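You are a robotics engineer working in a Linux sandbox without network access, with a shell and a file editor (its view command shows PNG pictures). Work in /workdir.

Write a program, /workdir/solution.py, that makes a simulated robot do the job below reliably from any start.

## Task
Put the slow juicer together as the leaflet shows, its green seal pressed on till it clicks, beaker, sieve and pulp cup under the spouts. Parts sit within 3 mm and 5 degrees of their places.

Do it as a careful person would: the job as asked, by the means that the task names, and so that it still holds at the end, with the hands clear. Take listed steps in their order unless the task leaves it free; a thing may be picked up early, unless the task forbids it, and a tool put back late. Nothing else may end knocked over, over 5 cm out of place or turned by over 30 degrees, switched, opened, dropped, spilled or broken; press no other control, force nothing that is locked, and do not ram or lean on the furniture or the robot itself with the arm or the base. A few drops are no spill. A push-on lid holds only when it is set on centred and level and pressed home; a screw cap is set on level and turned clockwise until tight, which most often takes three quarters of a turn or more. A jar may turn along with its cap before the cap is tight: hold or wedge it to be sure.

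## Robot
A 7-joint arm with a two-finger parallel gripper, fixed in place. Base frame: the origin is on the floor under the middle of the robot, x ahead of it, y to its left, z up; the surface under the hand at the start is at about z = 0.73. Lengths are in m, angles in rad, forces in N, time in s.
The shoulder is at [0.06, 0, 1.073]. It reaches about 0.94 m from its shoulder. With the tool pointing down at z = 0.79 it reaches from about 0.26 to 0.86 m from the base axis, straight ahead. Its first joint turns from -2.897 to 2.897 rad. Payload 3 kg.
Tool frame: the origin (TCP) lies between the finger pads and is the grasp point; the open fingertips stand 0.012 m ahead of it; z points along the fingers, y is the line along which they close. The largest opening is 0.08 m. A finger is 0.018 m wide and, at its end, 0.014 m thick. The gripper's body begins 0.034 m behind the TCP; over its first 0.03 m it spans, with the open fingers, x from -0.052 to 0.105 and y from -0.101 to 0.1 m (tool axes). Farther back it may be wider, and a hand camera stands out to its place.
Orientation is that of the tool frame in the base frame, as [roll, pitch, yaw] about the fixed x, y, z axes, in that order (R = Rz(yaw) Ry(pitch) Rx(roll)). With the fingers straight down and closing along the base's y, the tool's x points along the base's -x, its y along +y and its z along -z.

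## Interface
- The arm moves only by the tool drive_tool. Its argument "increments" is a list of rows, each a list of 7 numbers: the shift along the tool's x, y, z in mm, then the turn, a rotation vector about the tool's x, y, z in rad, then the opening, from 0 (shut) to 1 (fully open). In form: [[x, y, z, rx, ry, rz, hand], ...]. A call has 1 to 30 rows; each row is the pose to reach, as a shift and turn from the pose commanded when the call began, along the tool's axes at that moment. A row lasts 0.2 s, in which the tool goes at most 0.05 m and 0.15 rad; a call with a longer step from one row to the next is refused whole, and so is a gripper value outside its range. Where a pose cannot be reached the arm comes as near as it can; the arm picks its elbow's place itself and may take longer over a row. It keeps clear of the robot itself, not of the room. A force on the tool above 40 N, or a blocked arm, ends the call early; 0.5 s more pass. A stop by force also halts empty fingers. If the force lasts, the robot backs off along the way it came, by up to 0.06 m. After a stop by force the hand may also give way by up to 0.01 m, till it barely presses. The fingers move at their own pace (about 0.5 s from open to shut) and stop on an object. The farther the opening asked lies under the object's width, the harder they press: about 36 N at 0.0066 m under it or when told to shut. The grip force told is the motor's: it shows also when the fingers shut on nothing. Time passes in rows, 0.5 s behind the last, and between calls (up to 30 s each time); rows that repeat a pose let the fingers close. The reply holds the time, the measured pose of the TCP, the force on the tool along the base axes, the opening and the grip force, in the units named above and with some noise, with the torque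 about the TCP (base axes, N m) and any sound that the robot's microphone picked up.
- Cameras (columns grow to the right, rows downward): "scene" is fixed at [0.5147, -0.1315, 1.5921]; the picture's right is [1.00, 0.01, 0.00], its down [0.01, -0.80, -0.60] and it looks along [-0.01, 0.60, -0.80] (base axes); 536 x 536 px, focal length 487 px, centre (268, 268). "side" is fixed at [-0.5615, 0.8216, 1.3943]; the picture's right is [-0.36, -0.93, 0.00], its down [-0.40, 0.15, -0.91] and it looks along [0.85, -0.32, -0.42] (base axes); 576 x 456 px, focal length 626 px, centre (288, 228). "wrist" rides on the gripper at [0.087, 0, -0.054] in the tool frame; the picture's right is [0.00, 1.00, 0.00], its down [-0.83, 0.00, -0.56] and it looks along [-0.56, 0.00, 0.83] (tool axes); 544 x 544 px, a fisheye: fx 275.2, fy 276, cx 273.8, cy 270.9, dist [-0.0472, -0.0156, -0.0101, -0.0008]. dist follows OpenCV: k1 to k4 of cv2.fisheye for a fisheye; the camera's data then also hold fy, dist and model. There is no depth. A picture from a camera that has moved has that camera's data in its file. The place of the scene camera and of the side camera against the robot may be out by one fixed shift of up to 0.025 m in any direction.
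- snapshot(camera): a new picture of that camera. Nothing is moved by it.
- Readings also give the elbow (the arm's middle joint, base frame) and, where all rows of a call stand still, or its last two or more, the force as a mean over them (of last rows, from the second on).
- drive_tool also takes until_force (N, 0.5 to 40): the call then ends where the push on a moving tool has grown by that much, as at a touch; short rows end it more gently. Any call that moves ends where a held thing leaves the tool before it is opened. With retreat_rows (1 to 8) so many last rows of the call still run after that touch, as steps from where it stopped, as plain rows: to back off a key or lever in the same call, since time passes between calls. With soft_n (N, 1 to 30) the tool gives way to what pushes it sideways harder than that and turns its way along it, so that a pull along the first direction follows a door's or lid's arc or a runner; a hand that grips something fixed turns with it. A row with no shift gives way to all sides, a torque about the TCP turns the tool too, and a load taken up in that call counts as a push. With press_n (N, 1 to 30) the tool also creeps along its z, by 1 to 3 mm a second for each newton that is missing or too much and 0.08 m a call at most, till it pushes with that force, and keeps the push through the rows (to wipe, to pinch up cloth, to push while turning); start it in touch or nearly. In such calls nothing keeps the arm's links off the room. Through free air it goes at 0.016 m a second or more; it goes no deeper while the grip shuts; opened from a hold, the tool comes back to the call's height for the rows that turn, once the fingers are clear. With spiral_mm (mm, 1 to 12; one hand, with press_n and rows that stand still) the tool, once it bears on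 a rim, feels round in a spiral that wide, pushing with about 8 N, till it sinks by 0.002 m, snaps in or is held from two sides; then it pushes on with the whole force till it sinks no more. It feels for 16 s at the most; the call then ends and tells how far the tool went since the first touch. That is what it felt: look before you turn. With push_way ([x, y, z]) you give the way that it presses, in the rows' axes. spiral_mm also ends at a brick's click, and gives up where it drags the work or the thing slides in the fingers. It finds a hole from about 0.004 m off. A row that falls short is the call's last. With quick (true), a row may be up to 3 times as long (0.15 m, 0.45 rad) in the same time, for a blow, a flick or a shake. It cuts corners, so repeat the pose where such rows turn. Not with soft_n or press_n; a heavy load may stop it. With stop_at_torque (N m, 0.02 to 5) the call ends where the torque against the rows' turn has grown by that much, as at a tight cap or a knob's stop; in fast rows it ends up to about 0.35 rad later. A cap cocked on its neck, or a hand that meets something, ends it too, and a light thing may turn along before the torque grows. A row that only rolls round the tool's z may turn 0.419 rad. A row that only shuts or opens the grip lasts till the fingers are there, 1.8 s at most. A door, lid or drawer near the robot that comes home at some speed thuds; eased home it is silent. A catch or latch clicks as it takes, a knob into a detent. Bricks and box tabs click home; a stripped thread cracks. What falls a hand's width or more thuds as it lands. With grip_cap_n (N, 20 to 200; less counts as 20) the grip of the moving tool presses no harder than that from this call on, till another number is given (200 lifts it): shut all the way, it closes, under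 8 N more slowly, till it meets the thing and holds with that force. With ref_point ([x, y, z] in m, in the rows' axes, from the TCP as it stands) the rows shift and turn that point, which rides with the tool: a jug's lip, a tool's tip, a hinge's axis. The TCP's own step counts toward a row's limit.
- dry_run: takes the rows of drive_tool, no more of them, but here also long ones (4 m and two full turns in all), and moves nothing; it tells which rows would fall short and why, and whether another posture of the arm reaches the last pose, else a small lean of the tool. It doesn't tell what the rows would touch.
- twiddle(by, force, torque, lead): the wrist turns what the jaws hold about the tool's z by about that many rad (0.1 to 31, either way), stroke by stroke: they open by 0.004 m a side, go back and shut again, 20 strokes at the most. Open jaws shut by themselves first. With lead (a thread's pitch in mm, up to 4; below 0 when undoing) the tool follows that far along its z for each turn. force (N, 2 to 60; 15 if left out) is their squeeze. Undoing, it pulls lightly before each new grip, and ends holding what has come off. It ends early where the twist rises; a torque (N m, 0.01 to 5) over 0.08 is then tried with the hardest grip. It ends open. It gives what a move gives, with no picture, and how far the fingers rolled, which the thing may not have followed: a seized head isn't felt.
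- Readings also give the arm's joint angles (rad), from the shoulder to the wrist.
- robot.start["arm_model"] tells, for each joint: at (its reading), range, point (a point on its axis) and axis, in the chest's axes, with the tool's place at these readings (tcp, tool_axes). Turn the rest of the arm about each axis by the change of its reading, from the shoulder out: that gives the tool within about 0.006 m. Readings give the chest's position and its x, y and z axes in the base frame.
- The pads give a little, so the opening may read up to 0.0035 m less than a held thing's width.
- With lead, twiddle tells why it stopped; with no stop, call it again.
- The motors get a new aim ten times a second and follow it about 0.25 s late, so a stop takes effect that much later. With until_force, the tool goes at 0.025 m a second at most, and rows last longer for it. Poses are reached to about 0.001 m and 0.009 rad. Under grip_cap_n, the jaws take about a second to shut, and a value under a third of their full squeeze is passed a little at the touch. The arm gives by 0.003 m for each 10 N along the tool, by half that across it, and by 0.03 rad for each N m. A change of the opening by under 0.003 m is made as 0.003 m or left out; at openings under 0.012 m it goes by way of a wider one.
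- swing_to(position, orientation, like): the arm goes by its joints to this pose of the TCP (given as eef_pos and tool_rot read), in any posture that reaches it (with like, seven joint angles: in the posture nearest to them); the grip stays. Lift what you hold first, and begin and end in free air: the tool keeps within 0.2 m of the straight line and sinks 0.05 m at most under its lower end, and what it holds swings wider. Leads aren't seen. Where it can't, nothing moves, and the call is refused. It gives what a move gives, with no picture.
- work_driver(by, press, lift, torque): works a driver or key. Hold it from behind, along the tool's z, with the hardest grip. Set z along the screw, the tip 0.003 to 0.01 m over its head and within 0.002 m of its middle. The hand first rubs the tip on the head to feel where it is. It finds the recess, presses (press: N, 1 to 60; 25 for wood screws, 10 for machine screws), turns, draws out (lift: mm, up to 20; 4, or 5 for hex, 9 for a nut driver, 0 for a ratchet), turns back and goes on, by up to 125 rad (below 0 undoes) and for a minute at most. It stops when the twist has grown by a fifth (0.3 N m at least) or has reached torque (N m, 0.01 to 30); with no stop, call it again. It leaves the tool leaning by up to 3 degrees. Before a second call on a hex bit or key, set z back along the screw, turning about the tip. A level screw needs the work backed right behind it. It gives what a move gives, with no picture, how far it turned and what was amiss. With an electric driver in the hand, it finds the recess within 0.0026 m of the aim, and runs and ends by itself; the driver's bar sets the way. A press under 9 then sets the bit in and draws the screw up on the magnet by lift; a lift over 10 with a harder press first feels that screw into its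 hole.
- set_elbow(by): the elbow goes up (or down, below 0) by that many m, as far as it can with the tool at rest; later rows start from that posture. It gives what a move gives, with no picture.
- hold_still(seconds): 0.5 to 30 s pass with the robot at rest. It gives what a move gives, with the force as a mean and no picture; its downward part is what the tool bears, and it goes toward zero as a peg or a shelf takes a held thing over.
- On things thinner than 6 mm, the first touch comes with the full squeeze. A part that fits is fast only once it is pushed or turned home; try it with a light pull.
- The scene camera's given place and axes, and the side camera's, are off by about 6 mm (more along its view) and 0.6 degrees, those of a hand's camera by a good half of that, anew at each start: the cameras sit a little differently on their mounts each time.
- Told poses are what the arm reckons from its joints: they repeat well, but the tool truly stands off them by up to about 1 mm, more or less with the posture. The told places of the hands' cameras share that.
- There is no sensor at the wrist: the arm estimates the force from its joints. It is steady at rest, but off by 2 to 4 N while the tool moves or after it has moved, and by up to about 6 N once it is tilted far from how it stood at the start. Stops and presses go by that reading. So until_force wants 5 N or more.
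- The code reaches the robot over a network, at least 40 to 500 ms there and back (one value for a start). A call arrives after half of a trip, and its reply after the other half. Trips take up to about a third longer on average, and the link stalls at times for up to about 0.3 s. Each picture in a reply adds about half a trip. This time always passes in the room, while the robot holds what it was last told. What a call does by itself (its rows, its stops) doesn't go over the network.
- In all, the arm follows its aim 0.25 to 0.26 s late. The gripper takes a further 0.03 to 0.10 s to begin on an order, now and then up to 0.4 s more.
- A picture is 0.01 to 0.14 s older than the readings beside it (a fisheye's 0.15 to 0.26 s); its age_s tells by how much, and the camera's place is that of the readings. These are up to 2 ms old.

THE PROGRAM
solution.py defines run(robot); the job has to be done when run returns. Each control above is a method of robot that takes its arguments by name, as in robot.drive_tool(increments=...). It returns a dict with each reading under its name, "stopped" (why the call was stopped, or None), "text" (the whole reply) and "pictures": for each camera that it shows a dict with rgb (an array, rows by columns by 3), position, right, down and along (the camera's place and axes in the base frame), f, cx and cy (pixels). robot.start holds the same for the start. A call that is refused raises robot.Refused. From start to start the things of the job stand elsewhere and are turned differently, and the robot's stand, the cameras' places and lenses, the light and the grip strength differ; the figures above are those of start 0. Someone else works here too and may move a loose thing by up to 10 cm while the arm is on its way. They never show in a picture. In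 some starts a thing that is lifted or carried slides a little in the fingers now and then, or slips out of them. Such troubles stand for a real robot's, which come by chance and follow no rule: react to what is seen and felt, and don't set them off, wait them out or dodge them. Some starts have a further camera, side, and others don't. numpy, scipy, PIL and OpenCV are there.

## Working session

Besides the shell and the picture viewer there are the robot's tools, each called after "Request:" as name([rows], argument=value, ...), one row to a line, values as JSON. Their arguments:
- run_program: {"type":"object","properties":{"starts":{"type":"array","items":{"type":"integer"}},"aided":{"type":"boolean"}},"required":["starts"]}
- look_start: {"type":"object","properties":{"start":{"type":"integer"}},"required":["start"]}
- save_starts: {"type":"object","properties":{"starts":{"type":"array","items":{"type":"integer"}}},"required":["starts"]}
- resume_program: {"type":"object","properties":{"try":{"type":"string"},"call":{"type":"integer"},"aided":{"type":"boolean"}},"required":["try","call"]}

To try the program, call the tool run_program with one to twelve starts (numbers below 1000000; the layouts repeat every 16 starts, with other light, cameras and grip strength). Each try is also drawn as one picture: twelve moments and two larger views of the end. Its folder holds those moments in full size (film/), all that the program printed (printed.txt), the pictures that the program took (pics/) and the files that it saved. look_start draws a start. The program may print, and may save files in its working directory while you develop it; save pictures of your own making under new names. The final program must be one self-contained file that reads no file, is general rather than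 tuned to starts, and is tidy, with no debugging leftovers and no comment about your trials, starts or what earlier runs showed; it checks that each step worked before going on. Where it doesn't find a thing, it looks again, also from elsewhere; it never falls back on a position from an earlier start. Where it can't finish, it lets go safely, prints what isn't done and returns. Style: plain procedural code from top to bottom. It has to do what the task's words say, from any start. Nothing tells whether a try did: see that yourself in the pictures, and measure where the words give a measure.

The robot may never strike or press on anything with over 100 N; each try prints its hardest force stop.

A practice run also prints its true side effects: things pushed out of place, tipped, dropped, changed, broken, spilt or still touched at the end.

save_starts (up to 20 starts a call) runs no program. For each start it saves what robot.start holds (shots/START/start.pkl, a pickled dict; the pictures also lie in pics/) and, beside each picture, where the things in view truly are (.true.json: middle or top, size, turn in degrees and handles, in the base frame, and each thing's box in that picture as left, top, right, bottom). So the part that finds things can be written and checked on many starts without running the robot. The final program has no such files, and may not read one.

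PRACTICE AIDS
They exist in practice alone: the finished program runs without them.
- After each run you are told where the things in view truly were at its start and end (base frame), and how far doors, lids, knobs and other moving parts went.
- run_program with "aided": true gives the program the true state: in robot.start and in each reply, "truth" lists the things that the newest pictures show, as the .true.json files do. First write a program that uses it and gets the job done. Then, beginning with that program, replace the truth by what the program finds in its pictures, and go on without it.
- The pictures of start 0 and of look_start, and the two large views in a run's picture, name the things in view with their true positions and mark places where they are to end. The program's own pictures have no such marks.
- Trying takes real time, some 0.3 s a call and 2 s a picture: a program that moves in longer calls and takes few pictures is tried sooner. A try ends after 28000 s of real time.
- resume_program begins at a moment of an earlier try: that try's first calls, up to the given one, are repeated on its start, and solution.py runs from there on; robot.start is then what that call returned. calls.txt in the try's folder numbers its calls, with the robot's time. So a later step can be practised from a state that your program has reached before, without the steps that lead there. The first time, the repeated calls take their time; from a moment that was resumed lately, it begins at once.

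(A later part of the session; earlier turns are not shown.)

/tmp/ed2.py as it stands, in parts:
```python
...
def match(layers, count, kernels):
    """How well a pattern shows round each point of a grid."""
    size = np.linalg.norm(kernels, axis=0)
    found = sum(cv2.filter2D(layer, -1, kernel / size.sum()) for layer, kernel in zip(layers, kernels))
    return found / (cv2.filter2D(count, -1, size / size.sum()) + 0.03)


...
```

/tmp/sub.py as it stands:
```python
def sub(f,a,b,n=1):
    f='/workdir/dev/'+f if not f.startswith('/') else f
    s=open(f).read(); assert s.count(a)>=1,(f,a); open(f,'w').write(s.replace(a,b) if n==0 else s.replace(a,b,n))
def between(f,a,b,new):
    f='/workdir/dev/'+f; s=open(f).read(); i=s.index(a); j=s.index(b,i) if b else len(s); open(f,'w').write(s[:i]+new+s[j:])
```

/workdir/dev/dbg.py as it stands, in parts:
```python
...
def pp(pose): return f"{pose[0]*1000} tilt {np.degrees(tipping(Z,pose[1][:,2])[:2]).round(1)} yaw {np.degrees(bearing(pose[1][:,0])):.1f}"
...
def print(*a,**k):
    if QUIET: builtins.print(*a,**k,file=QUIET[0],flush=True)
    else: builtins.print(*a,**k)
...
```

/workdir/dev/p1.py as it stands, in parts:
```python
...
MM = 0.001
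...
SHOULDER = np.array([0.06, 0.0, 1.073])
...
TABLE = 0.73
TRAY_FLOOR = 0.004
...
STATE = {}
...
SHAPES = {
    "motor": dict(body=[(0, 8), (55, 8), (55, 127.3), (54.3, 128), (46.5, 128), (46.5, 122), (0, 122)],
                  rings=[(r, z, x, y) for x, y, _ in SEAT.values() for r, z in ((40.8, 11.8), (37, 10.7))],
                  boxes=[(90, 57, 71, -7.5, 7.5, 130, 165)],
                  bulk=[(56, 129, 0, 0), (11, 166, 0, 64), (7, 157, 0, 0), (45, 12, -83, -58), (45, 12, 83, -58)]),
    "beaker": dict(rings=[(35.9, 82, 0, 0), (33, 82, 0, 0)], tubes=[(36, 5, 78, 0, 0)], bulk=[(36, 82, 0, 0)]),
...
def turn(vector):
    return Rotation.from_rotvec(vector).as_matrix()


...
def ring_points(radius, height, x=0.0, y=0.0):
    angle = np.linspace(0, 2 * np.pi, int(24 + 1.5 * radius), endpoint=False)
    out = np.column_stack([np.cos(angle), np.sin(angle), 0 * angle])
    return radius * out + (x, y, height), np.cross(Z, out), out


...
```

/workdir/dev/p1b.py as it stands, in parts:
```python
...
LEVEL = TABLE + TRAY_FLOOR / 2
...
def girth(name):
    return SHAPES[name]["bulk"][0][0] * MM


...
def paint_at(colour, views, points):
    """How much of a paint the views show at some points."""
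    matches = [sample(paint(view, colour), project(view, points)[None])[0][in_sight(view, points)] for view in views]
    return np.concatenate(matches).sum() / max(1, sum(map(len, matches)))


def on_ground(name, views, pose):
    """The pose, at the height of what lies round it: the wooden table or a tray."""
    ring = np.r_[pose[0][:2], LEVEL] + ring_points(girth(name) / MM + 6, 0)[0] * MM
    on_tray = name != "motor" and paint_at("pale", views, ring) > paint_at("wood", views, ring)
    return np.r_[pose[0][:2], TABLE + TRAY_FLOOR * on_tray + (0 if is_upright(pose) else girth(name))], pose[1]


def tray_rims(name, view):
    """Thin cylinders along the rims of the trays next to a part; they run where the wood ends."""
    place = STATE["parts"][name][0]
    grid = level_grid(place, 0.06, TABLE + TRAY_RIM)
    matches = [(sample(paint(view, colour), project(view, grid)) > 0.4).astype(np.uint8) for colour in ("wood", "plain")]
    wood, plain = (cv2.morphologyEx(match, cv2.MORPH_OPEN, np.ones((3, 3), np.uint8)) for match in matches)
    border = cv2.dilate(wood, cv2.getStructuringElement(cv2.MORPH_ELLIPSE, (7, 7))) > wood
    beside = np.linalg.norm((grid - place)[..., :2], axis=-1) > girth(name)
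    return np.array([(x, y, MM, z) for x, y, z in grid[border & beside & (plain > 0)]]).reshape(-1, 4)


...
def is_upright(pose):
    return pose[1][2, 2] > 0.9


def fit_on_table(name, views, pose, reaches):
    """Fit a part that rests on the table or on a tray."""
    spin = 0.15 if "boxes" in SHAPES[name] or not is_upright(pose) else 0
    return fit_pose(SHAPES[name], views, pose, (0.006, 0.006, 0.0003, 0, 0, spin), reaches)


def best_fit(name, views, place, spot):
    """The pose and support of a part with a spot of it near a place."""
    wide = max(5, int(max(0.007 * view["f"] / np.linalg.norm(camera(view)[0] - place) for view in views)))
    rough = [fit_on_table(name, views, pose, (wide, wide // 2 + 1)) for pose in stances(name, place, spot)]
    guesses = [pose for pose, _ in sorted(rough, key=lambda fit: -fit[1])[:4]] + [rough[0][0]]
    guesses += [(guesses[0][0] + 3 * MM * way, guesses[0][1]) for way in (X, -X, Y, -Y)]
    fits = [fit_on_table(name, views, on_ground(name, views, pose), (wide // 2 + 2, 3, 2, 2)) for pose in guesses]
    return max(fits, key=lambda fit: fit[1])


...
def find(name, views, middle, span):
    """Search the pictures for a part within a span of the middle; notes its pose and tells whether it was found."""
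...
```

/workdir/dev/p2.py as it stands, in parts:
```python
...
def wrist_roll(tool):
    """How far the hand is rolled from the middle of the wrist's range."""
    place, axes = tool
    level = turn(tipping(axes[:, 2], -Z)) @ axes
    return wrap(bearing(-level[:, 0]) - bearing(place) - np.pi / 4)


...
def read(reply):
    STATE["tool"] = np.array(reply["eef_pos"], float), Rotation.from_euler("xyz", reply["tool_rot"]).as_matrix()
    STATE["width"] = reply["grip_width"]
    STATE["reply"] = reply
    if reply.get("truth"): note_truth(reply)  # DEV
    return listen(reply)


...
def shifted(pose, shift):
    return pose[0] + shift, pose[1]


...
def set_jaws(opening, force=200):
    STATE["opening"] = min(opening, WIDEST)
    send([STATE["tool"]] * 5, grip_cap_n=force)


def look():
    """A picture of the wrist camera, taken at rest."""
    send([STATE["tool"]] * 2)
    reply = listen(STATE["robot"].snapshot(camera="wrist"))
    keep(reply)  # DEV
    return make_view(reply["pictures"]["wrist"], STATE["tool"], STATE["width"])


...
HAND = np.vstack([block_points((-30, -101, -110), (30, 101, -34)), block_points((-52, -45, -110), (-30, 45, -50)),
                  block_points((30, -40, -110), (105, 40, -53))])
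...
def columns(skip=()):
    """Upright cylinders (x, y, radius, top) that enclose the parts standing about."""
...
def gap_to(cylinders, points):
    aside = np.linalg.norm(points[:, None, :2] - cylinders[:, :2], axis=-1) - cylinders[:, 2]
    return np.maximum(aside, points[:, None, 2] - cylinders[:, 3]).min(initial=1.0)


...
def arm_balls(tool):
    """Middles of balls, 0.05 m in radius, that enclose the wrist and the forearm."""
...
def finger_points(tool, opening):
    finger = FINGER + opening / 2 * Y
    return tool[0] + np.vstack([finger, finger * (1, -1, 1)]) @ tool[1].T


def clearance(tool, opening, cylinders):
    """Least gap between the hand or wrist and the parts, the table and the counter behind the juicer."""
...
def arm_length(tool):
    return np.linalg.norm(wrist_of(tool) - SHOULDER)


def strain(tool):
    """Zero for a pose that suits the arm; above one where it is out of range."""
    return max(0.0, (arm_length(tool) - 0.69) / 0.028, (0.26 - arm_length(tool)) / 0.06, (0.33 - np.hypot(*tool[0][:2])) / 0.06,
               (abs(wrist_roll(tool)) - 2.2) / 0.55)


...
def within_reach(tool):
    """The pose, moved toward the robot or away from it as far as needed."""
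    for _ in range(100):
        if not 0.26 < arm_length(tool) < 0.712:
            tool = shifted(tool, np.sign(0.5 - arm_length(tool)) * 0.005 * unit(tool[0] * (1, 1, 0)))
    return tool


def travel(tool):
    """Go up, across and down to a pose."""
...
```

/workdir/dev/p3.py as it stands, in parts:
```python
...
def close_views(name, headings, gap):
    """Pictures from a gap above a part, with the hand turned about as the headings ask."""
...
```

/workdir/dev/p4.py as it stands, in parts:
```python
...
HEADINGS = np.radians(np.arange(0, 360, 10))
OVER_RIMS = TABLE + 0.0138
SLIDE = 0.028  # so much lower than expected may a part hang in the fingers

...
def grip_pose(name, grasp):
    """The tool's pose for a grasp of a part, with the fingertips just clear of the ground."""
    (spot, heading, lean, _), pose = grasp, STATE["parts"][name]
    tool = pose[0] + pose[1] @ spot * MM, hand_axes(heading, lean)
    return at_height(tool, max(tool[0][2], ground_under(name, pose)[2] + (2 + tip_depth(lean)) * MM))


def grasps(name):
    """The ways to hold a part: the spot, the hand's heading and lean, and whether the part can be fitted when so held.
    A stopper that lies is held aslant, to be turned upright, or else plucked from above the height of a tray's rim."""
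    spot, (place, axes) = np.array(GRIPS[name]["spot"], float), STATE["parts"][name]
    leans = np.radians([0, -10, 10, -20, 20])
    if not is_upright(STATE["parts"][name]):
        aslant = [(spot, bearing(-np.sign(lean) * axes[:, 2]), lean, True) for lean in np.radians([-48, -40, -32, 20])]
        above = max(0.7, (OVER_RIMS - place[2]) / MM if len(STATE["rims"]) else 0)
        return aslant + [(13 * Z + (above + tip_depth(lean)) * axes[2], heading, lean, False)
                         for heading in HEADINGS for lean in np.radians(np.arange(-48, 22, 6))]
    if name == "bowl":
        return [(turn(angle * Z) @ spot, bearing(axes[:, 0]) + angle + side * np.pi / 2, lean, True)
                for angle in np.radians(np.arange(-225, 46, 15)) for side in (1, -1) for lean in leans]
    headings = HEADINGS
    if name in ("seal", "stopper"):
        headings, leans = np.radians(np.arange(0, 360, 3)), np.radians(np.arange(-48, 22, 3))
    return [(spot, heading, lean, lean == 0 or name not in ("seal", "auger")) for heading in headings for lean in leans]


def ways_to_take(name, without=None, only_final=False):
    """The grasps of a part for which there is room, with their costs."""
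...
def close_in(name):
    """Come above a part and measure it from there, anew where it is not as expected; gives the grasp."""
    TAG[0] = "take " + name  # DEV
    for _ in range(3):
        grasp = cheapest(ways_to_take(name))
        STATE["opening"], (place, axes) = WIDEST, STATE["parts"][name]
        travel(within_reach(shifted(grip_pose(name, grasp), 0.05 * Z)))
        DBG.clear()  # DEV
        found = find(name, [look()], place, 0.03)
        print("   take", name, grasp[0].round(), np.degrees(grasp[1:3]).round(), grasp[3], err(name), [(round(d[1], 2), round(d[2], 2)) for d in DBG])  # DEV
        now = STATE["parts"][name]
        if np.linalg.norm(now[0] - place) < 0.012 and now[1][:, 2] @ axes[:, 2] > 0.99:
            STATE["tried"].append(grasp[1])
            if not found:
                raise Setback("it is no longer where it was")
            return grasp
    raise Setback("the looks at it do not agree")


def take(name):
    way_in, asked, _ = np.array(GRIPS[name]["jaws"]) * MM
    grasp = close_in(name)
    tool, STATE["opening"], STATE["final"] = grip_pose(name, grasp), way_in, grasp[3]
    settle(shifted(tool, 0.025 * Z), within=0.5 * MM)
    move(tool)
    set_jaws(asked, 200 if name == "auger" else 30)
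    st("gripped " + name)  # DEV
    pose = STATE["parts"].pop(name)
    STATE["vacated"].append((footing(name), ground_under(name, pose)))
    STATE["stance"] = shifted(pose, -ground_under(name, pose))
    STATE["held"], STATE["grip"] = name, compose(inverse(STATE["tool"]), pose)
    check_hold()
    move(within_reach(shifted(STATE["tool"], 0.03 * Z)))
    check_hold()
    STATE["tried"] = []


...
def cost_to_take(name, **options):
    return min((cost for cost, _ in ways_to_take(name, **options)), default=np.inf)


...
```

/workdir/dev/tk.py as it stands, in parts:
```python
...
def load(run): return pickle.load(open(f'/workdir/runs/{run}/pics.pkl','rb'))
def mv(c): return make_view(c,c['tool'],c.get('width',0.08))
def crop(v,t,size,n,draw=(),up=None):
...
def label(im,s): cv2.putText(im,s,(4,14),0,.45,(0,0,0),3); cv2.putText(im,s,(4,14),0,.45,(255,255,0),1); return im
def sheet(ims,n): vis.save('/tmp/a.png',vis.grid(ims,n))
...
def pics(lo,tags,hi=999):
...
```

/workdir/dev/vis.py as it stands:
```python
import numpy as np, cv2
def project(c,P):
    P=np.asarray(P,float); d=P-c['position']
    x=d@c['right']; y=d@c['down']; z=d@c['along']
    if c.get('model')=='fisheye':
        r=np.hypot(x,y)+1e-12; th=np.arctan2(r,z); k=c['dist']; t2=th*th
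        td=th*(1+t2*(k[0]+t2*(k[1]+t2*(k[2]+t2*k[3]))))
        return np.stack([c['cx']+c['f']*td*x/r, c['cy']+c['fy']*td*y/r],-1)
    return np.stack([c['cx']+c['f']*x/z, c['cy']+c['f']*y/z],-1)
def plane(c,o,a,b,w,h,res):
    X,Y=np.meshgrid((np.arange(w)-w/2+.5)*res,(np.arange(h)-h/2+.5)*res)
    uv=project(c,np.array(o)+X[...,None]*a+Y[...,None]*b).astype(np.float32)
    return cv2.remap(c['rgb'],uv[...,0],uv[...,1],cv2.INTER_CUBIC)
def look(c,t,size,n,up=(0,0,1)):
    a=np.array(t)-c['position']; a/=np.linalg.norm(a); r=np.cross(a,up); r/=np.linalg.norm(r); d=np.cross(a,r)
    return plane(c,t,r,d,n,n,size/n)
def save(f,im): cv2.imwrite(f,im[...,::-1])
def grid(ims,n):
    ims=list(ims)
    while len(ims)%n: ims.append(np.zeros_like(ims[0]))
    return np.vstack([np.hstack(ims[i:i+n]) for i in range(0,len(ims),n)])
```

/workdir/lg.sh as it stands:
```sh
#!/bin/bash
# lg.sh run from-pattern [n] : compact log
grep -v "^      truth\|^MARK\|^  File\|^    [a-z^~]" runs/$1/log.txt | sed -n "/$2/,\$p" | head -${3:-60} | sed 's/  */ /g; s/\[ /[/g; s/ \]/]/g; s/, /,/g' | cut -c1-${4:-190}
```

```bash
cd /workdir; sed -n '/MARK bowl /,$p' runs/073_start224/log.txt | cut -c1-260 | head -40; grep -nE " (38[0-9]|42[0-9]|43[0-9])\.[0-9] s" runs/073_start224/calls.txt | tr '\n' ';'; echo; ./lg.sh 073_start217 "motor" 8;  ./lg.sh 073_start227 "motor" 8
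```

```text
MARK bowl 356.1
   LOCATE stopper True [ -9. -12. -13.] err [-0.8 -1.9  4. ] [(0.88, 0.73), (0.42, 0.64)]
   take stopper [ 0.  0. 24.] [45.  0.] True err [-3.5 -4.3  4. ] [(0.79, 0.51), (0.42, 0.48)]
      stop 385.9 stopped in row 2: the held thing left the tool; the commanded pose is now the measured one [0.166, 0.3684, 0.7613] [0.2, 0.9, 1.3]
   gripped stopper t 385.9 p [0.166, 0.3684, 0.7613] F [0.2, 0.9, 1.3] w 0.0 21.1
   NOT HELD t 385.9 p [0.166, 0.3684, 0.7613] F [0.2, 0.9, 1.3] w 0.0 21.1
stopper: it is not between the fingers.
   take stopper [ 0.  0. 24.] [102.   0.] True err [ 9.6  8.8 11. ] LYING [(0.84, 0.69), (0.42, 0.46)]
   take stopper [-17.   0.  13.] [100.   0.] False err [ 9.3  9.3 11. ] LYING [(0.83, 0.79), (0.42, 0.74)]
      stop 431.5 stopped in row 1: the force on the tool passed its limit at 211 N (the readings are from after the stop); the commanded pose is now the measured one [0.167, 0.3745, 0.7602] [-0.5, -0.9, 5.2]
   gripped stopper t 431.5 p [0.167, 0.3745, 0.7602] F [-0.5, -0.9, 5.2] w 0.0 21.4
   NOT HELD t 431.5 p [0.167, 0.3745, 0.7602] F [-0.5, -0.9, 5.2] w 0.0 21.4
stopper: it is not between the fingers.
      heard thud, thud 434.2
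   LOCATE stopper False [0. 0. 0.] err [-277.7  163.3  739. ] LYING [(0.42, 0.29)]
   take stopper [-13.   0.  13.] [80.  0.] False err [-215.4  511.6  743. ] LYING [(0.54, 0.25), (0.42, 0.25), (0.42, 0.21)]
stopper: it is no longer where it was.
   LOCATE stopper False [0. 0. 0.] err [-215.4  511.6  743. ] LYING [(0.42, 0.35)]
   take stopper [-13.  -0.  13.] [110.   0.] False err [-216.   522.3  743. ] LYING [(0.55, 0.3), (0.42, 0.43), (0.42, 0.27)]
stopper: it is no longer where it was.
   LOCATE stopper False [0. 0. 0.] err [-216.   522.3  743. ] LYING [(0.42, 0.4), (0.42, 0.26)]
   take stopper [-13.   0.  13.] [70.  0.] False err [-216.4  523.   743. ] LYING [(0.45, 0.22), (0.42, 0.18)]
stopper: it is no longer where it was.
   LOCATE stopper False [0. 0. 0.] err [-216.4  523.   743. ] LYING [(0.42, 0.18)]
   take stopper [-13.   0.  13.] [110.   0.] False err [-212.4  512.7  743. ] LYING [(0.55, 0.33), (0.43, 0.29), (0.42, 0.28)]
stopper: it is no longer where it was.
Traceback (most recent call last):
  File "solution.py", line 1467, in run
    install(to_do[0])
    ~~~~~~~^^^^^^^^^^
  File "solution.py", line 1433, in install
    persist(place_part, name)
    ~~~~~~~^^^^^^^^^^^^^^^^^^
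  File "solution.py", line 1414, in persist
    raise Setback(f"too many setbacks with the {name}")
<run_path>.Setback: too many setbacks with the stopper

Stopped: too many setbacks with the stopper. Not done: stopper, seal, frame, strainer, auger, lid, pusher.
196:196 382.2 s drive_tool;197:197 384.4 s drive_tool;198:198 385.9 s drive_tool;199:199 388.5 s drive_tool;211:211 423.4 s drive_tool;212:212 424.4 s drive_tool;213:213 424.5 s snapshot;214:214 427.0 s drive_tool;215:215 428.4 s drive_tool;216:216 430.4 s drive_tool;217:217 431.5 s drive_tool;218:218 434.2 s drive_tool;219:219 437.8 s drive_tool;
 motor err [8.8 26.3 -0.] -0.2d 0.15 7 [-0.3502 -1.3154 1.1827 -3.7483 2.9479 2.1287]
motor: it was not found.
 motor err [-1.3 0.4 -0.] 0.4d 0.79 7 [-4.5665 -1.6405 -2.1131 -4.1334 8.217 1.3846]
 edge [-0. 0.365 -0.]
 take beaker [0. 0. 78.] [40. 0.] True err [-0.7 1.7 -0.1] [(0.62,0.79),(0.42,0.79)]
 gripped beaker t 196.3 p [0.7084,0.154,0.8123] F [0.3,3.3,0.4] w 0.0713 24.0
 grip beaker [0.6 0.9 78.] moved [0.8 0.2 -0.4] [0. -0.1 -0.] [0.83,0.49,0.3] true [-0.9 -0.6 77.6] tilt 0
 down beaker [0. 0.] 0.0: high by 0.3 t 221.6 p [0.4653,0.2855,0.8163] F [-0.4,0.8,1.3] w 0.0713 24.2
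 motor err [-62. -73.6 0.1] -5.3d 0.1 7 [-0.3254 -0.7514 -3.7031 -4.2077 -7.1611 -0.3783]
motor: it was not found.
 motor err [-0.3 -0.7 0.1] 0.2d 0.77 6 [2.9597 0.8679 2.7074 -5.7601 0.4845 0.9932]
 edge [0. 0.25 -0.]
 take beaker [0. 0. 78.] [50. 0.] True err [-0.5 -1.3 -0.1] [(0.65,0.67),(0.42,0.67)]
 gripped beaker t 182.7 p [0.6736,0.2587,0.8115] F [1.2,-0.7,-0.8] w 0.0712 28.0
 grip beaker [-0. -0.4 77.6] moved [-0.1 -0.6 0.] [0.2 -0.2 -0.] [0.75,0.58,0.33] true [-0.8 -0.1 78.3] tilt 0
 down beaker [0. 0.] 0.0: high by 0.2 t 210.0 p [0.5059,0.478,0.8159] F [0.3,-1.2,-0.1] w 0.0712 28.0
```

```bash
cd /workdir; cat > /tmp/s1.py <<'P'
exec(open('/workdir/dev/tk.py').read())
ims=[]
for r,c in pics(73,['take stopper','locate stopper']):
    if r!='073_224': continue
    t=TRUTH.get('spout stopper'); print(c['name'],t and (t['centre'],t['yaw'],t['tilt']), c['tool'][0])
    if len(ims)<6:
        v=mv(c); ims.append(label(crop(v,np.array([0.17,0.372,0.74]),0.12,400,[(SHAPES['stopper'],c['parts']['stopper'])] if 'stopper' in c['parts'] else []),c['name']))
sheet(ims,3)
P
python3 /tmp/s1.py
```

```text
locate stopper ([0.17, 0.372, 0.739], -41.0, 90) [0.18 0.38 1.08]
take stopper ([0.17, 0.372, 0.739], -41.0, 90) [0.17 0.37 0.8 ]
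locate stopper ([0.167, 0.374, 0.739], -45.0, 90) [0.17 0.37 1.08]
take stopper ([0.167, 0.374, 0.739], -45.0, 90) [0.17 0.37 0.8 ]
take stopper ([0.167, 0.374, 0.739], -45.0, 90) [0.17 0.37 0.81]
locate stopper ([0.454, 0.22, 0.009], 145.0, 90) [0.18 0.38 1.08]
take stopper ([0.454, 0.22, 0.009], 145.0, 90) [0.25 0.74 0.81]
locate stopper ([0.454, 0.22, 0.009], 145.0, 90) [0.22 0.68 1.08]
take stopper ([0.454, 0.22, 0.009], 145.0, 90) [0.25 0.75 0.81]
locate stopper ([0.454, 0.22, 0.009], 145.0, 90) [0.22 0.69 1.08]
take stopper ([0.454, 0.22, 0.009], 145.0, 90) [0.25 0.75 0.81]
locate stopper ([0.454, 0.22, 0.009], 145.0, 90) [0.22 0.69 1.08]
take stopper ([0.454, 0.22, 0.009], 145.0, 90) [0.25 0.74 0.81]
```

View /tmp/a.png

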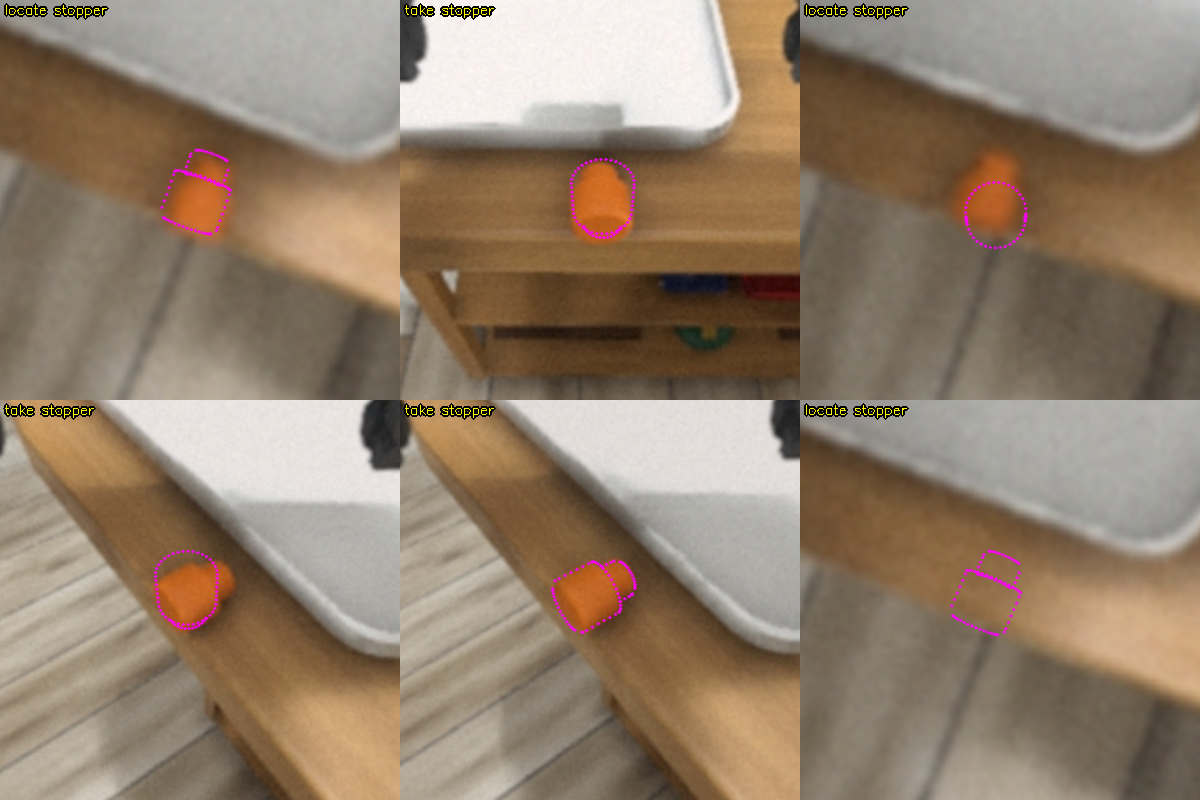

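```bash
cd /workdir; cat > /tmp/s2.py <<'P'
exec(open('/workdir/dev/tk.py').read())
import collections
s,t=pickle.load(open('/workdir/runs/073_start224/state_bowl.pkl','rb')); STATE.update(s)
P=[c for c in load('073_start224') if 'stopper' in c['name']]
for k in (2,4):
    c=P[k]
    if k==2: view=mv(c); continue
    STATE['parts']=dict(c['parts']); STATE['rims']=tray_rims('stopper',view); print(pp(STATE['parts']['stopper']),len(STATE['rims']))
    for tried in ([],np.radians([45,102])):
        STATE['tried']=list(tried)
        o=sorted(ways_to_take('stopper'),key=lambda o:o[0])
        print([(round(c,1),np.degrees(g[1:3]).round()) for c,g in o if g[3]], [(round(c,1),np.degrees(g[1:3]).round()) for c,g in o if not g[3]][:2])
    for g in grasps('stopper')[:4]:
        tool=grip_pose('stopper',g); f=np.vstack([finger_points(tool,gap*MM) for gap in (36,17)])
        print(np.degrees(g[1:3]).round(),round(strain(tool),2),round(clearance(tool,.036,columns(['stopper']))*1000,1),round(gap_to(STATE['rims'],f)*1000,1))
P
python3 /tmp/s2.py; grep -h "   take " runs/05[3-9]*/log.txt runs/06[0-2]*/log.txt runs/07[03]*/log.txt | grep -v LYING | python3 -c "
import sys,re,collections
d=collections.defaultdict(list)
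for l in sys.stdin:
    m=re.match(r'\s+take (\w+) .*err \[(.*?)\]',l)
    if m: d[m[1]].append(float(m[2].split()[2]))
print({k:(len(v),[x for x in v if 2<abs(x)<10]) for k,v in d.items()})"; grep -H "   take stopper" runs/*start{16,32,64,208,224}/log.txt 2>/dev/null | cut -c6-150
```

```text
[176.57 382.76 738.98] tilt [ 59.8 -67.3] yaw 18.5 330
[(np.float64(7.1), array([42., 20.])), (np.float64(8.0), array([-138.,  -32.])), (np.float64(8.7), array([-138.,  -40.])), (np.float64(9.6), array([-138.,  -48.]))] [(np.float64(4.1), array([50.,  0.])), (np.float64(4.1), array([40.,  0.]))]
[(np.float64(8.0), array([42., 20.])), (np.float64(9.0), array([-138.,  -32.])), (np.float64(9.7), array([-138.,  -40.])), (np.float64(10.6), array([-138.,  -48.]))] [(np.float64(4.2), array([350.,   0.])), (np.float64(4.2), array([0., 0.]))]
[-138.  -48.] 0.0 3.5 1.0
[-138.  -40.] 0.0 13.8 -0.5
[-138.  -32.] 0.0 21.9 -0.6
[42. 20.] 0.0 22.2 -0.7
{'beaker': (56, []), 'cup': (56, []), 'sieve': (55, []), 'bowl': (55, [2.3, 3.2]), 'seal': (81, []), 'stopper': (51, [4.0]), 'auger': (89, []), 'frame': (45, []), 'strainer': (48, []), 'lid': (47, []), 'pusher': (42, [])}
048_start32/log.txt:   take stopper [45. 20.] err [-6.9 -7.5  3.8] [(0.52, 0.41)]
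048_start32/log.txt:   take stopper [45.  0.] err [ 6.5  7.9 13. ] LYING [(0.72, 0.78)]
048_start32/log.txt:   take stopper [46. 20.] err [ 5.5  7.6 13.1] LYING [(0.53, 0.79)]
048_start32/log.txt:   take stopper [49. 20.] err [ 5.9  7.3 12.8] LYING [(0.59, 0.89)]
053_start32/log.txt:   take stopper [45. 20.] err [ 6.   7.5 13. ] LYING [(0.56, 0.8)]
057_start32/log.txt:   take stopper [45.  0.] err [ 6.3  8.  13. ] LYING [(0.71, 0.77)]
057_start32/log.txt:   take stopper [45.  0.] err [ 6.5  8.  13. ] LYING [(0.71, 0.77)]
057_start32/log.txt:   take stopper [56. 20.] err [ 6.4  7.6 13. ] LYING [(0.6, 0.82)]
058_start64/log.txt:   take stopper [45. 20.] err [ 5.7  6.4 13. ] LYING [(0.56, 0.9)]
073_start224/log.txt:   take stopper [ 0.  0. 24.] [45.  0.] True err [-3.5 -4.3  4. ] [(0.79, 0.51), (0.42, 0.48)]
073_start224/log.txt:   take stopper [ 0.  0. 24.] [102.   0.] True err [ 9.6  8.8 11. ] LYING [(0.84, 0.69), (0.42, 0.46)]
073_start224/log.txt:   take stopper [-17.   0.  13.] [100.   0.] False err [ 9.3  9.3 11. ] LYING [(0.83, 0.79), (0.42, 0.74)]
073_start224/log.txt:   take stopper [-13.   0.  13.] [80.  0.] False err [-215.4  511.6  743. ] LYING [(0.54, 0.25), (0.42, 0.25), (0.42, 0.21)]
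073_start224/log.txt:   take stopper [-13.  -0.  13.] [110.   0.] False err [-216.   522.3  743. ] LYING [(0.55, 0.3), (0.42, 0.43), (0.42, 0.27)
073_start224/log.txt:   take stopper [-13.   0.  13.] [70.  0.] False err [-216.4  523.   743. ] LYING [(0.45, 0.22), (0.42, 0.18)]
073_start224/log.txt:   take stopper [-13.   0.  13.] [110.   0.] False err [-212.4  512.7  743. ] LYING [(0.55, 0.33), (0.43, 0.29), (0.42, 0.28
```

```bash
cd /workdir; cat > /tmp/ed10.py <<'P'
exec(open('/tmp/sub.py').read())
between('p1b.py','def on_ground(name, views, pose):','def tray_rims(','''def on_ground(name, views, pose, in_doubt=False):
    """The pose, at the height of what lies round it, the wooden table or a tray; in doubt, at the height of the other."""
    ring = np.r_[pose[0][:2], LEVEL] + ring_points(girth(name) / MM + 6, 0)[0] * MM
    on_tray = name != "motor" and (paint_at("pale", views, ring) > paint_at("wood", views, ring)) != in_doubt
    return np.r_[pose[0][:2], TABLE + TRAY_FLOOR * on_tray + (0 if is_upright(pose) else girth(name))], pose[1]


''')
sub('p1b.py','''    fits = [fit_on_table(name, views, on_ground(name, views, pose), (wide // 2 + 2, 3, 2, 2)) for pose in guesses]
    return max(fits, key=lambda fit: fit[1])
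''','''    fits = [(fit_on_table(name, views, on_ground(name, views, pose, in_doubt), (wide // 2 + 2, 3, 2, 2)), in_doubt)
            for pose in guesses for in_doubt in {False, name == "stopper"}]
    return max(fits, key=lambda option: option[0][1] - 0.08 * option[1])[0]
''')
sub('p4.py','''    A stopper that lies is held aslant, to be turned upright, or else plucked from above the height of a tray's rim."""''',
'''    A stopper that lies is held aslant, to be turned upright, or else plucked, with the fingertips no higher than its axis."""''')
sub('p4.py','''        above = max(0.7, (OVER_RIMS - place[2]) / MM if len(STATE["rims"]) else 0)
''','''        above = 0.7 if place[2] - girth(name) > TABLE + 0.75 * TRAY_FLOOR else -4
''')
sub('p4.py','''OVER_RIMS = TABLE + 0.0138
''','')
sub('p4.py','''    """Come above a part and measure it from there, anew where it is not as expected; gives the grasp."""''',
'''    """Come above a part and measure it from there, anew where it is not as expected; gives the grasp.
    The stopper is also seen from the side, since from one side it looks alike standing and lying."""''')
sub('p4.py','''        travel(within_reach(shifted(grip_pose(name, grasp), 0.05 * Z)))
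        DBG.clear()  # DEV
        found = find(name, [look()], place, 0.03)
''','''        views = close_views(name, [grasp[1] + np.pi / 2], 0.05) if name == "stopper" else []
        travel(within_reach(shifted(grip_pose(name, grasp), 0.05 * Z)))
        DBG.clear()  # DEV
        found = find(name, views + [look()], place, 0.03)
''')
P
python3 /tmp/ed10.py; cat > /tmp/s3.py <<'P'
exec(open('/workdir/dev/tk.py').read())
s,t=pickle.load(open('/workdir/runs/073_start224/state_bowl.pkl','rb')); STATE.update(s)
P=[c for c in load('073_start224') if 'stopper' in c['name']]
for ks in ([0],[1],[2],[3],[4],[1,3],[1,4]):
    c=P[ks[0]]; STATE['parts']=dict(c['parts']); DBG.clear()
    f=find('stopper',[mv(P[k]) for k in ks],STATE['parts']['stopper'][0],0.03)
    print(ks,f,pp(STATE['parts']['stopper']),[(round(d[1],2),round(float(d[2]),2)) for d in DBG])
P
python3 /tmp/s3.py
```

```text
[0] True [169.17 370.06 730.  ] tilt [0. 0.] yaw 0.0 [(0.88, 0.73), (0.42, 0.64)]
[1] True [166.5  367.67 730.  ] tilt [ 0. -0.] yaw 0.0 [(0.79, 0.51), (0.42, 0.48)]
[2] True [165.98 372.61 730.  ] tilt [0. 0.] yaw -0.0 [(0.87, 0.78), (0.42, 0.75)]
[3] True [176.57 382.76 738.98] tilt [ 59.8 -67.3] yaw 18.5 [(0.84, 0.69), (0.42, 0.46)]
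[4] True [176.3  383.32 738.98] tilt [ 61.8 -65.4] yaw 36.8 [(0.83, 0.79), (0.42, 0.74)]
[1, 3] True [177.97 380.69 738.97] tilt [ 67.4 -59.7] yaw -123.7 [(0.84, 0.52), (0.42, 0.35)]
[1, 4] True [177.92 380.75 738.98] tilt [ 67.7 -59.3] yaw -140.1 [(0.83, 0.49), (0.42, 0.35)]
```

```bash
cd /workdir; cat > /tmp/ed11.py <<'P'
exec(open('/tmp/sub.py').read())
between('p1b.py','def on_ground(name, views, pose, in_doubt=False):','def tray_rims(','''def on_ground(name, views, pose):
    """The pose, at the height of what lies round it: the wooden table or a tray."""
    ring = np.r_[pose[0][:2], LEVEL] + ring_points(girth(name) / MM + 6, 0)[0] * MM
    on_tray = name != "motor" and paint_at("pale", views, ring) > paint_at("wood", views, ring)
    return np.r_[pose[0][:2], TABLE + TRAY_FLOOR * on_tray + (0 if is_upright(pose) else girth(name))], pose[1]


''')
sub('p1b.py','''    fits = [(fit_on_table(name, views, on_ground(name, views, pose, in_doubt), (wide // 2 + 2, 3, 2, 2)), in_doubt)
            for pose in guesses for in_doubt in {False, name == "stopper"}]
    return max(fits, key=lambda option: option[0][1] - 0.08 * option[1])[0]
''','''    fits = [fit_on_table(name, views, on_ground(name, views, pose), (wide // 2 + 2, 3, 2, 2)) for pose in guesses]
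    return max(fits, key=lambda fit: fit[1])
''')
P
python3 /tmp/ed11.py; cat > solution.py <<'P'
def run(robot):
    r = robot.start
    print(r['eef_pos'], r['grip_width'])
    for w in (33, 30, 27, 24, 21, 18, 15, 12, 0):
        r = robot.drive_tool(increments=[[0, 0, 0, 0, 0, 0, w / 80]], grip_cap_n=30)
        print(w, r['time'], r['stopped'], r['eef_pos'], r['contact_force'], r['grip_width'], r['grip_force'], r.get('heard'))
P
```

```text
(no output)
```

Request:
resume_program(try="073_start224", call=216, aided=true)

```text
start 224: the program ran to its end; ended at 441 s after 9 calls; force stops 0; side effects: sj plug is still touched; picture: runs/074_start224/film.png
truly, at the start (base frame, m): juicer motor middle [0.463, 0.392, 0.812], turned -45.0 degrees; juicer bowl middle [0.182, 0.521, 0.774], turned -45.0 degrees; wiper frame middle [0.243, 0.641, 0.762], turned -45.0 degrees; juicer strainer middle [0.358, 0.576, 0.765], turned -45.0 degrees; auger middle [0.617, 0.08, 0.771], turned -28.0 degrees; chute lid middle [0.535, 0.159, 0.781], turned -45.0 degrees; fruit pusher middle [0.778, 0.212, 0.773], turned -45.0 degrees; spout stopper middle [0.17, 0.372, 0.739], turned -41.0 degrees; juice beaker middle [0.603, 0.26, 0.775], turned -45.0 degrees; pulp cup middle [0.674, 0.175, 0.775], turned -45.0 degrees; froth sieve middle [0.738, 0.286, 0.747], turned -118.0 degrees; green seal middle [0.559, 0.64, 0.734], turned -107.0 degrees; right draining tray middle [0.639, 0.189, 0.736], turned -45.0 degrees
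truly, at the end (base frame, m): juicer motor middle [0.463, 0.392, 0.812], turned -45.0 degrees; juicer bowl middle [0.476, 0.405, 0.892], turned -45.0 degrees; wiper frame middle [0.243, 0.641, 0.762], turned -45.0 degrees; juicer strainer middle [0.358, 0.576, 0.765], turned -45.0 degrees; auger middle [0.617, 0.08, 0.771], turned -28.0 degrees; chute lid middle [0.535, 0.159, 0.781], turned -45.0 degrees; fruit pusher middle [0.778, 0.212, 0.773], turned -45.0 degrees; spout stopper middle [0.171, 0.371, 0.739], turned -80.0 degrees; juice beaker middle [0.373, 0.42, 0.779], turned -90.0 degrees; pulp cup middle [0.489, 0.302, 0.779], turned -10.0 degrees; froth sieve middle [0.374, 0.42, 0.817], turned -23.0 degrees; green seal middle [0.559, 0.64, 0.734], turned -107.0 degrees; left draining tray middle [0.26, 0.568, 0.736], turned -45.0 degrees
[0.1667, 0.3744, 0.7558] 0.036
33 431.7 None [0.1667, 0.3744, 0.7558] [-0.7, 0.9, 1.3] 0.0331 0.1 None
30 433.0 None [0.1667, 0.3744, 0.7558] [-0.8, 0.8, 1.2] 0.0299 0.0 None
27 434.3 None [0.1667, 0.3744, 0.7558] [-0.8, 0.9, 1.2] 0.027 0.1 None
24 435.6 None [0.1667, 0.3744, 0.7558] [-0.8, 0.8, 1.3] 0.0241 0.2 None
21 437.0 None [0.1674, 0.3746, 0.7566] [1.1, 1.5, 2.9] 0.0216 0.8 None
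18 438.3 None [0.1673, 0.3745, 0.7569] [0.9, 1.3, 3.6] 0.018 1.5 None
15 439.8 None [0.1668, 0.3739, 0.7568] [-0.4, 0.2, 3.0] 0.0155 0.1 None
12 440.6 None [0.1667, 0.3741, 0.7569] [-0.6, 0.6, 3.3] 0.0119 25.0 None
0 441.4 None [0.1667, 0.3741, 0.7569] [-0.6, 0.6, 4.4] 0.0119 24.6 None
```

```bash
cd /workdir; cat > /tmp/ed12.py <<'P'
exec(open('/tmp/sub.py').read())
sub('p4.py','''    set_jaws(asked, 200 if name == "auger" else 30)
''','''    if name == "stopper":  # shut in steps, or the fingertips may jam on its round side
        for gap in np.linspace(way_in, 0.015, 7)[1:]:
            set_jaws(gap, 30)
    set_jaws(asked, 200 if name == "auger" else 30)
''')
P
python3 /tmp/ed12.py; sed -n '/MARK stopper /,$p' runs/073_start219/log.txt | cut -c1-200 | head -14; cat > /tmp/f1.py <<'P'
exec(open('/workdir/dev/tk.py').read())
s,t=pickle.load(open('/workdir/runs/073_start219/state_stopper.pkl','rb')); STATE.update(s)
c=[c for c in load('073_start219') if 'seal' in c['name']][-1]; STATE['parts']=dict(c['parts']); STATE['rims']=np.zeros((0,4))
print(pp(STATE['parts']['seal']), STATE['edge'])
rows=[]
for h in range(-30,130,5):
    for l in range(15,71,3):
        g=(np.array([0,0,14.5]),np.radians(h),np.radians(-l),False); tool=grip_pose('seal',g)
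        for sgn in (0,180):
            g=(np.array([0,0,14.5]),np.radians(h+sgn),np.radians(l if sgn==0 else -l),False); tool=grip_pose('seal',g)
            body=tool[0]+HAND@tool[1].T; cyl=columns(['seal'])
            gaps=[gap_to(cyl,np.vstack([body,finger_points(tool,.041)])),gap_to(cyl,arm_balls(tool))-.05,body[:,2].min()-TABLE-2*TRAY_FLOOR,((STATE['edge'][0]-body)@STATE['edge'][1]).min()-.015]
            rows.append((h,sgn,l,arm_length(tool),abs(wrist_roll(tool)),*(np.array(gaps)*1000)))
R=np.array(rows)
for sgn in (0,180):
    Q=R[(R[:,1]==sgn)&(R[:,3]<0.735)&(R[:,4]<2.8)]
    Q=Q[np.argsort(-Q[:,5:].min(1))]
    print(Q[:14].round(3))
P
python3 /tmp/f1.py
```

```text
MARK stopper 450.5
   make room strainer inf 8.063662336167226
   take strainer [ 0.  0. 65.] [40.  0.] True err [-0.  -0.7  0.2] [(0.81, 0.91), (0.42, 0.9)]
   gripped strainer t 487.9 p [0.4286, 0.6452, 0.7986] F [0.7, 0.6, 1.3] w 0.0513 0.1
   set down strainer high by 0.2 t 511.3 p [0.7453, 0.2438, 0.7986] F [0.4, 0.1, 3.1] w 0.0513 0.0
   take seal [ 0.  0. 14.] [210. -42.] False err [-56.4  48.4  -0. ] [(0.42, 0.18)]
seal: it is no longer where it was.
   LOCATE seal True [ 58. -49.   0.] err [ 1.3 -1.   0. ] [(0.84, 0.93), (0.42, 0.08)]
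seal: there is no room for the hand.
seal: there is no room for the hand.
seal: there is no room for the hand.
seal: there is no room for the hand.
seal: there is no room for the hand.
Traceback (most recent call last):
[609.15 676.96 730.  ] tilt [-0.  0.] yaw 0.0 (array([0.78, 0.71, 0.73]), array([ 0.71,  0.71, -0.  ]))
[[ 10.     0.    30.     0.73   1.45  35.85  -6.06   2.29  63.5 ]
 [  5.     0.    36.     0.73   1.54  41.85  -3.05  -9.84  60.58]
 [ 10.     0.    36.     0.73   1.45  34.52  -7.89  -9.84  67.35]
 [ 15.     0.    30.     0.73   1.36  31.86 -10.61   2.29  70.52]
 [ 20.     0.    27.     0.73   1.27  29.87 -10.76   8.33  75.89]
 [ 10.     0.    33.     0.73   1.45  35.08 -10.78  -3.77  65.42]
 [ 25.     0.    24.     0.73   1.19  25.72 -11.8   14.33  81.51]
 [ 15.     0.    36.     0.72   1.36  28.95 -13.89  -9.84  74.59]
 [ 15.     0.    33.     0.73   1.36  30.28 -14.7   -3.77  72.55]
 [  5.     0.    39.     0.73   1.54  41.83  -1.53 -15.9   62.39]
 [ 15.     0.    39.     0.72   1.36  27.84 -15.07 -15.9   76.65]
 [ 10.     0.    39.     0.72   1.45  34.13  -5.88 -15.9   69.29]
 [ 25.     0.    27.     0.73   1.19  24.23 -16.22   8.33  83.66]
 [ 30.     0.    24.     0.73   1.1   25.16 -16.34  14.33  89.57]]
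[[  5.   180.    39.     0.73   1.6   41.83  -1.53  15.12  62.39]
 [  5.   180.    42.     0.73   1.6   41.84  -2.74  11.3   64.22]
 [  5.   180.    36.     0.73   1.6   41.85  -3.05  18.87  60.58]
 [  0.   180.    45.     0.73   1.52  46.79  -5.75   7.43  59.36]
 [ 10.   180.    39.     0.72   1.69  34.13  -5.88  15.12  66.16]
 [ 10.   180.    30.     0.73   1.69  35.85  -6.06  23.34  52.88]
 [ 10.   180.    42.     0.72   1.69  33.91  -6.77  11.3   70.82]
 [  0.   180.    48.     0.73   1.52  46.74  -6.96   3.53  61.04]
 [ 10.   180.    36.     0.73   1.69  34.52  -7.89  18.87  61.61]
 [  0.   180.    51.     0.73   1.52  46.7   -7.99  -0.4   62.7 ]
 [  0.   180.    54.     0.73   1.52  46.7   -8.93  -4.34  64.35]
 [  0.   180.    57.     0.73   1.52  46.74  -9.75  -8.29  65.98]
 [  5.   180.    45.     0.73   1.6   41.83  -9.93   7.43  66.04]
 [ 15.   180.    30.     0.73   1.78  31.86 -10.61  23.34  52.82]]
```

View /workdir/runs/073_start219/film.png

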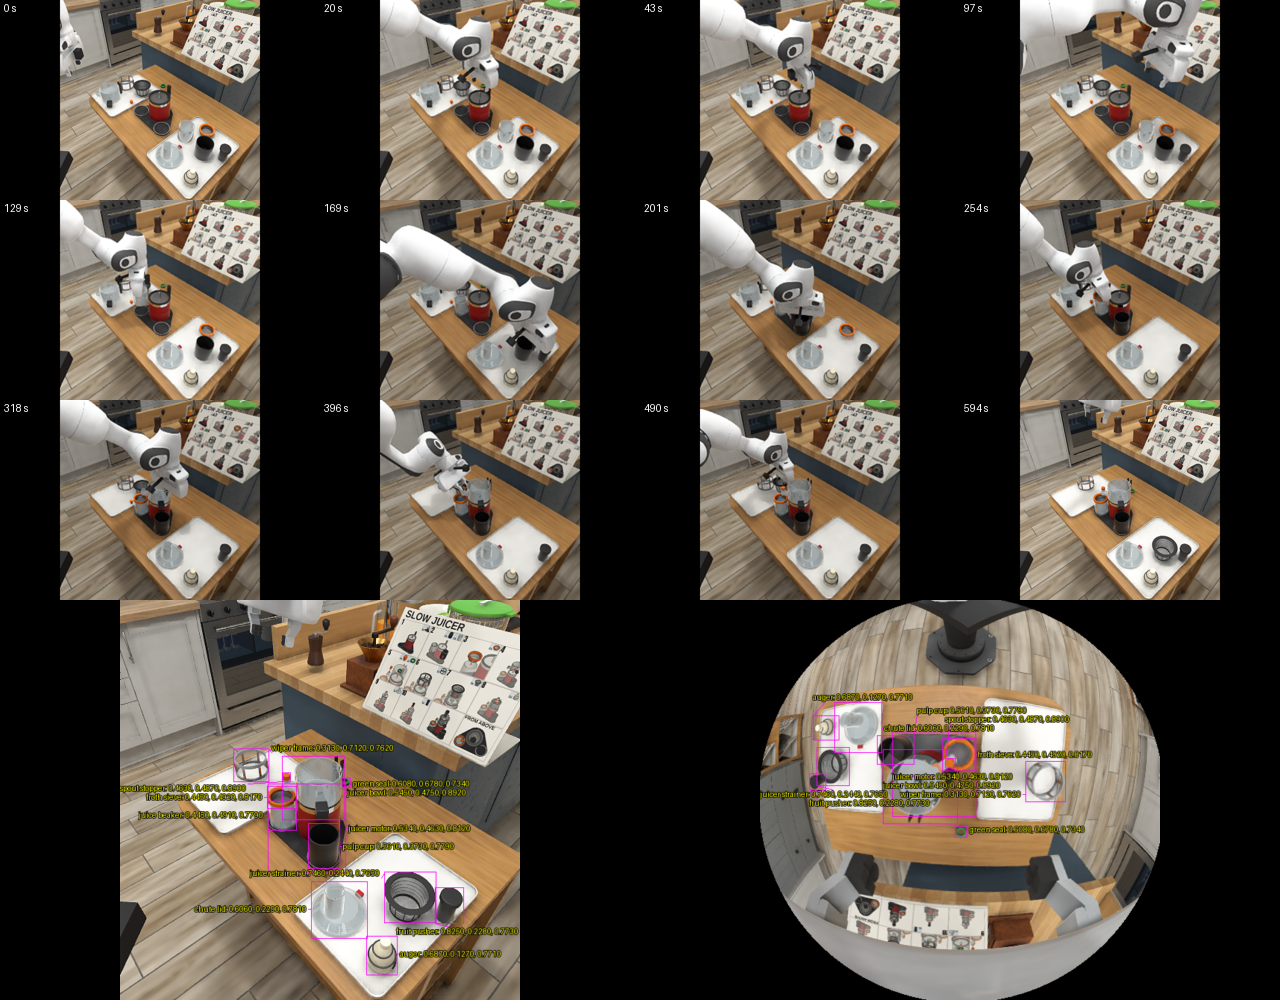

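```bash
cd /workdir; cat > /tmp/f2.py <<'P'
exec(open('/workdir/dev/tk.py').read())
import glob,copy
lay={}
for r in sorted(glob.glob('/workdir/runs/0[5-7]*')):
    if all(os.path.exists(f'{r}/state_{k}.pkl') for k in ('survey','sieve','stopper','lid')): lay[int(r.split('start')[1])%16]=r
print({k:v[14:] for k,v in sorted(lay.items())})
def state(r,k):
    s,t=pickle.load(open(f'{r}/state_{k}.pkl','rb')); STATE.update(s); STATE['rims']=np.zeros((0,4)); STATE['tried']=[]
_g=grasps
def grasps(name):
    g=_g(name)
    return [x for x in g if round(np.degrees(x[1]))%6==0 and round(np.degrees(x[2]))%6==0] if name in('seal','stopper') and is_upright(STATE['parts'][name]) else g
def feasible(name):
    c=cost_to_take(name)
    if c<np.inf: return c
    place=STATE['parts'][name][0]
    near=[o for o,p in STATE['parts'].items() if o not in STATE['fitted']+[name] and np.linalg.norm(p[0]-place)<0.35]
    return 20+min([cost_to_take(name,without=o) for o in near],default=np.inf)
if __name__=='__main__':
  rng=np.random.default_rng(0)
  for L in sorted(lay)[int(sys.argv[1])::2]:
    r=lay[L]; state(r,'survey'); p0=STATE['parts']['seal']; ds=[np.zeros(3)]
    while len(ds)<11:
        d=turn(rng.uniform(0,7)*Z)@X*rng.uniform(.03,.1); p=p0[0]+d
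        if gap_to(columns(['seal']),p[None])>0.027 and (STATE['edge'][0]-p)@STATE['edge'][1]>0.04 and np.hypot(*(p-SHOULDER)[:2])<0.885: ds.append(d)
    for k in ('sieve','stopper'):
        out=[]
        for d in ds:
            state(r,k); STATE['parts']['seal']=shifted(p0,d); out.append(feasible('seal'))
        print(L,k,round(np.hypot(*(p0[0]-SHOULDER)[:2]),3),np.round(out,1),flush=True)
P
(timeout 560 python3 /tmp/f2.py 0 > /tmp/f2a.txt &  timeout 560 python3 /tmp/f2.py 1 > /tmp/f2b.txt; wait); cat /tmp/f2a.txt; tail -n +2 /tmp/f2b.txt
```

```text
{0: '058_start64', 1: '057_start49', 2: '073_start226', 3: '073_start227', 4: '073_start212', 5: '073_start213', 6: '073_start214', 7: '073_start215', 8: '073_start216', 9: '073_start217', 10: '073_start218', 11: '062_start91', 12: '073_start220', 13: '058_start77', 14: '062_start78', 15: '062_start95'}
Traceback (most recent call last):
  File "/tmp/f2.py", line 25, in <module>
    if gap_to(columns(['seal']),p[None])>0.027 and (STATE['edge'][0]-p)@STATE['edge'][1]>0.04 and np.hypot(*(p-SHOULDER)[:2])<0.885: ds.append(d)
                                                    ~~~~~^^^^^^^^
KeyError: 'edge'
Traceback (most recent call last):
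  File "/tmp/f2.py", line 25, in <module>
    if gap_to(columns(['seal']),p[None])>0.027 and (STATE['edge'][0]-p)@STATE['edge'][1]>0.04 and np.hypot(*(p-SHOULDER)[:2])<0.885: ds.append(d)
                                                    ~~~~~^^^^^^^^
KeyError: 'edge'
```

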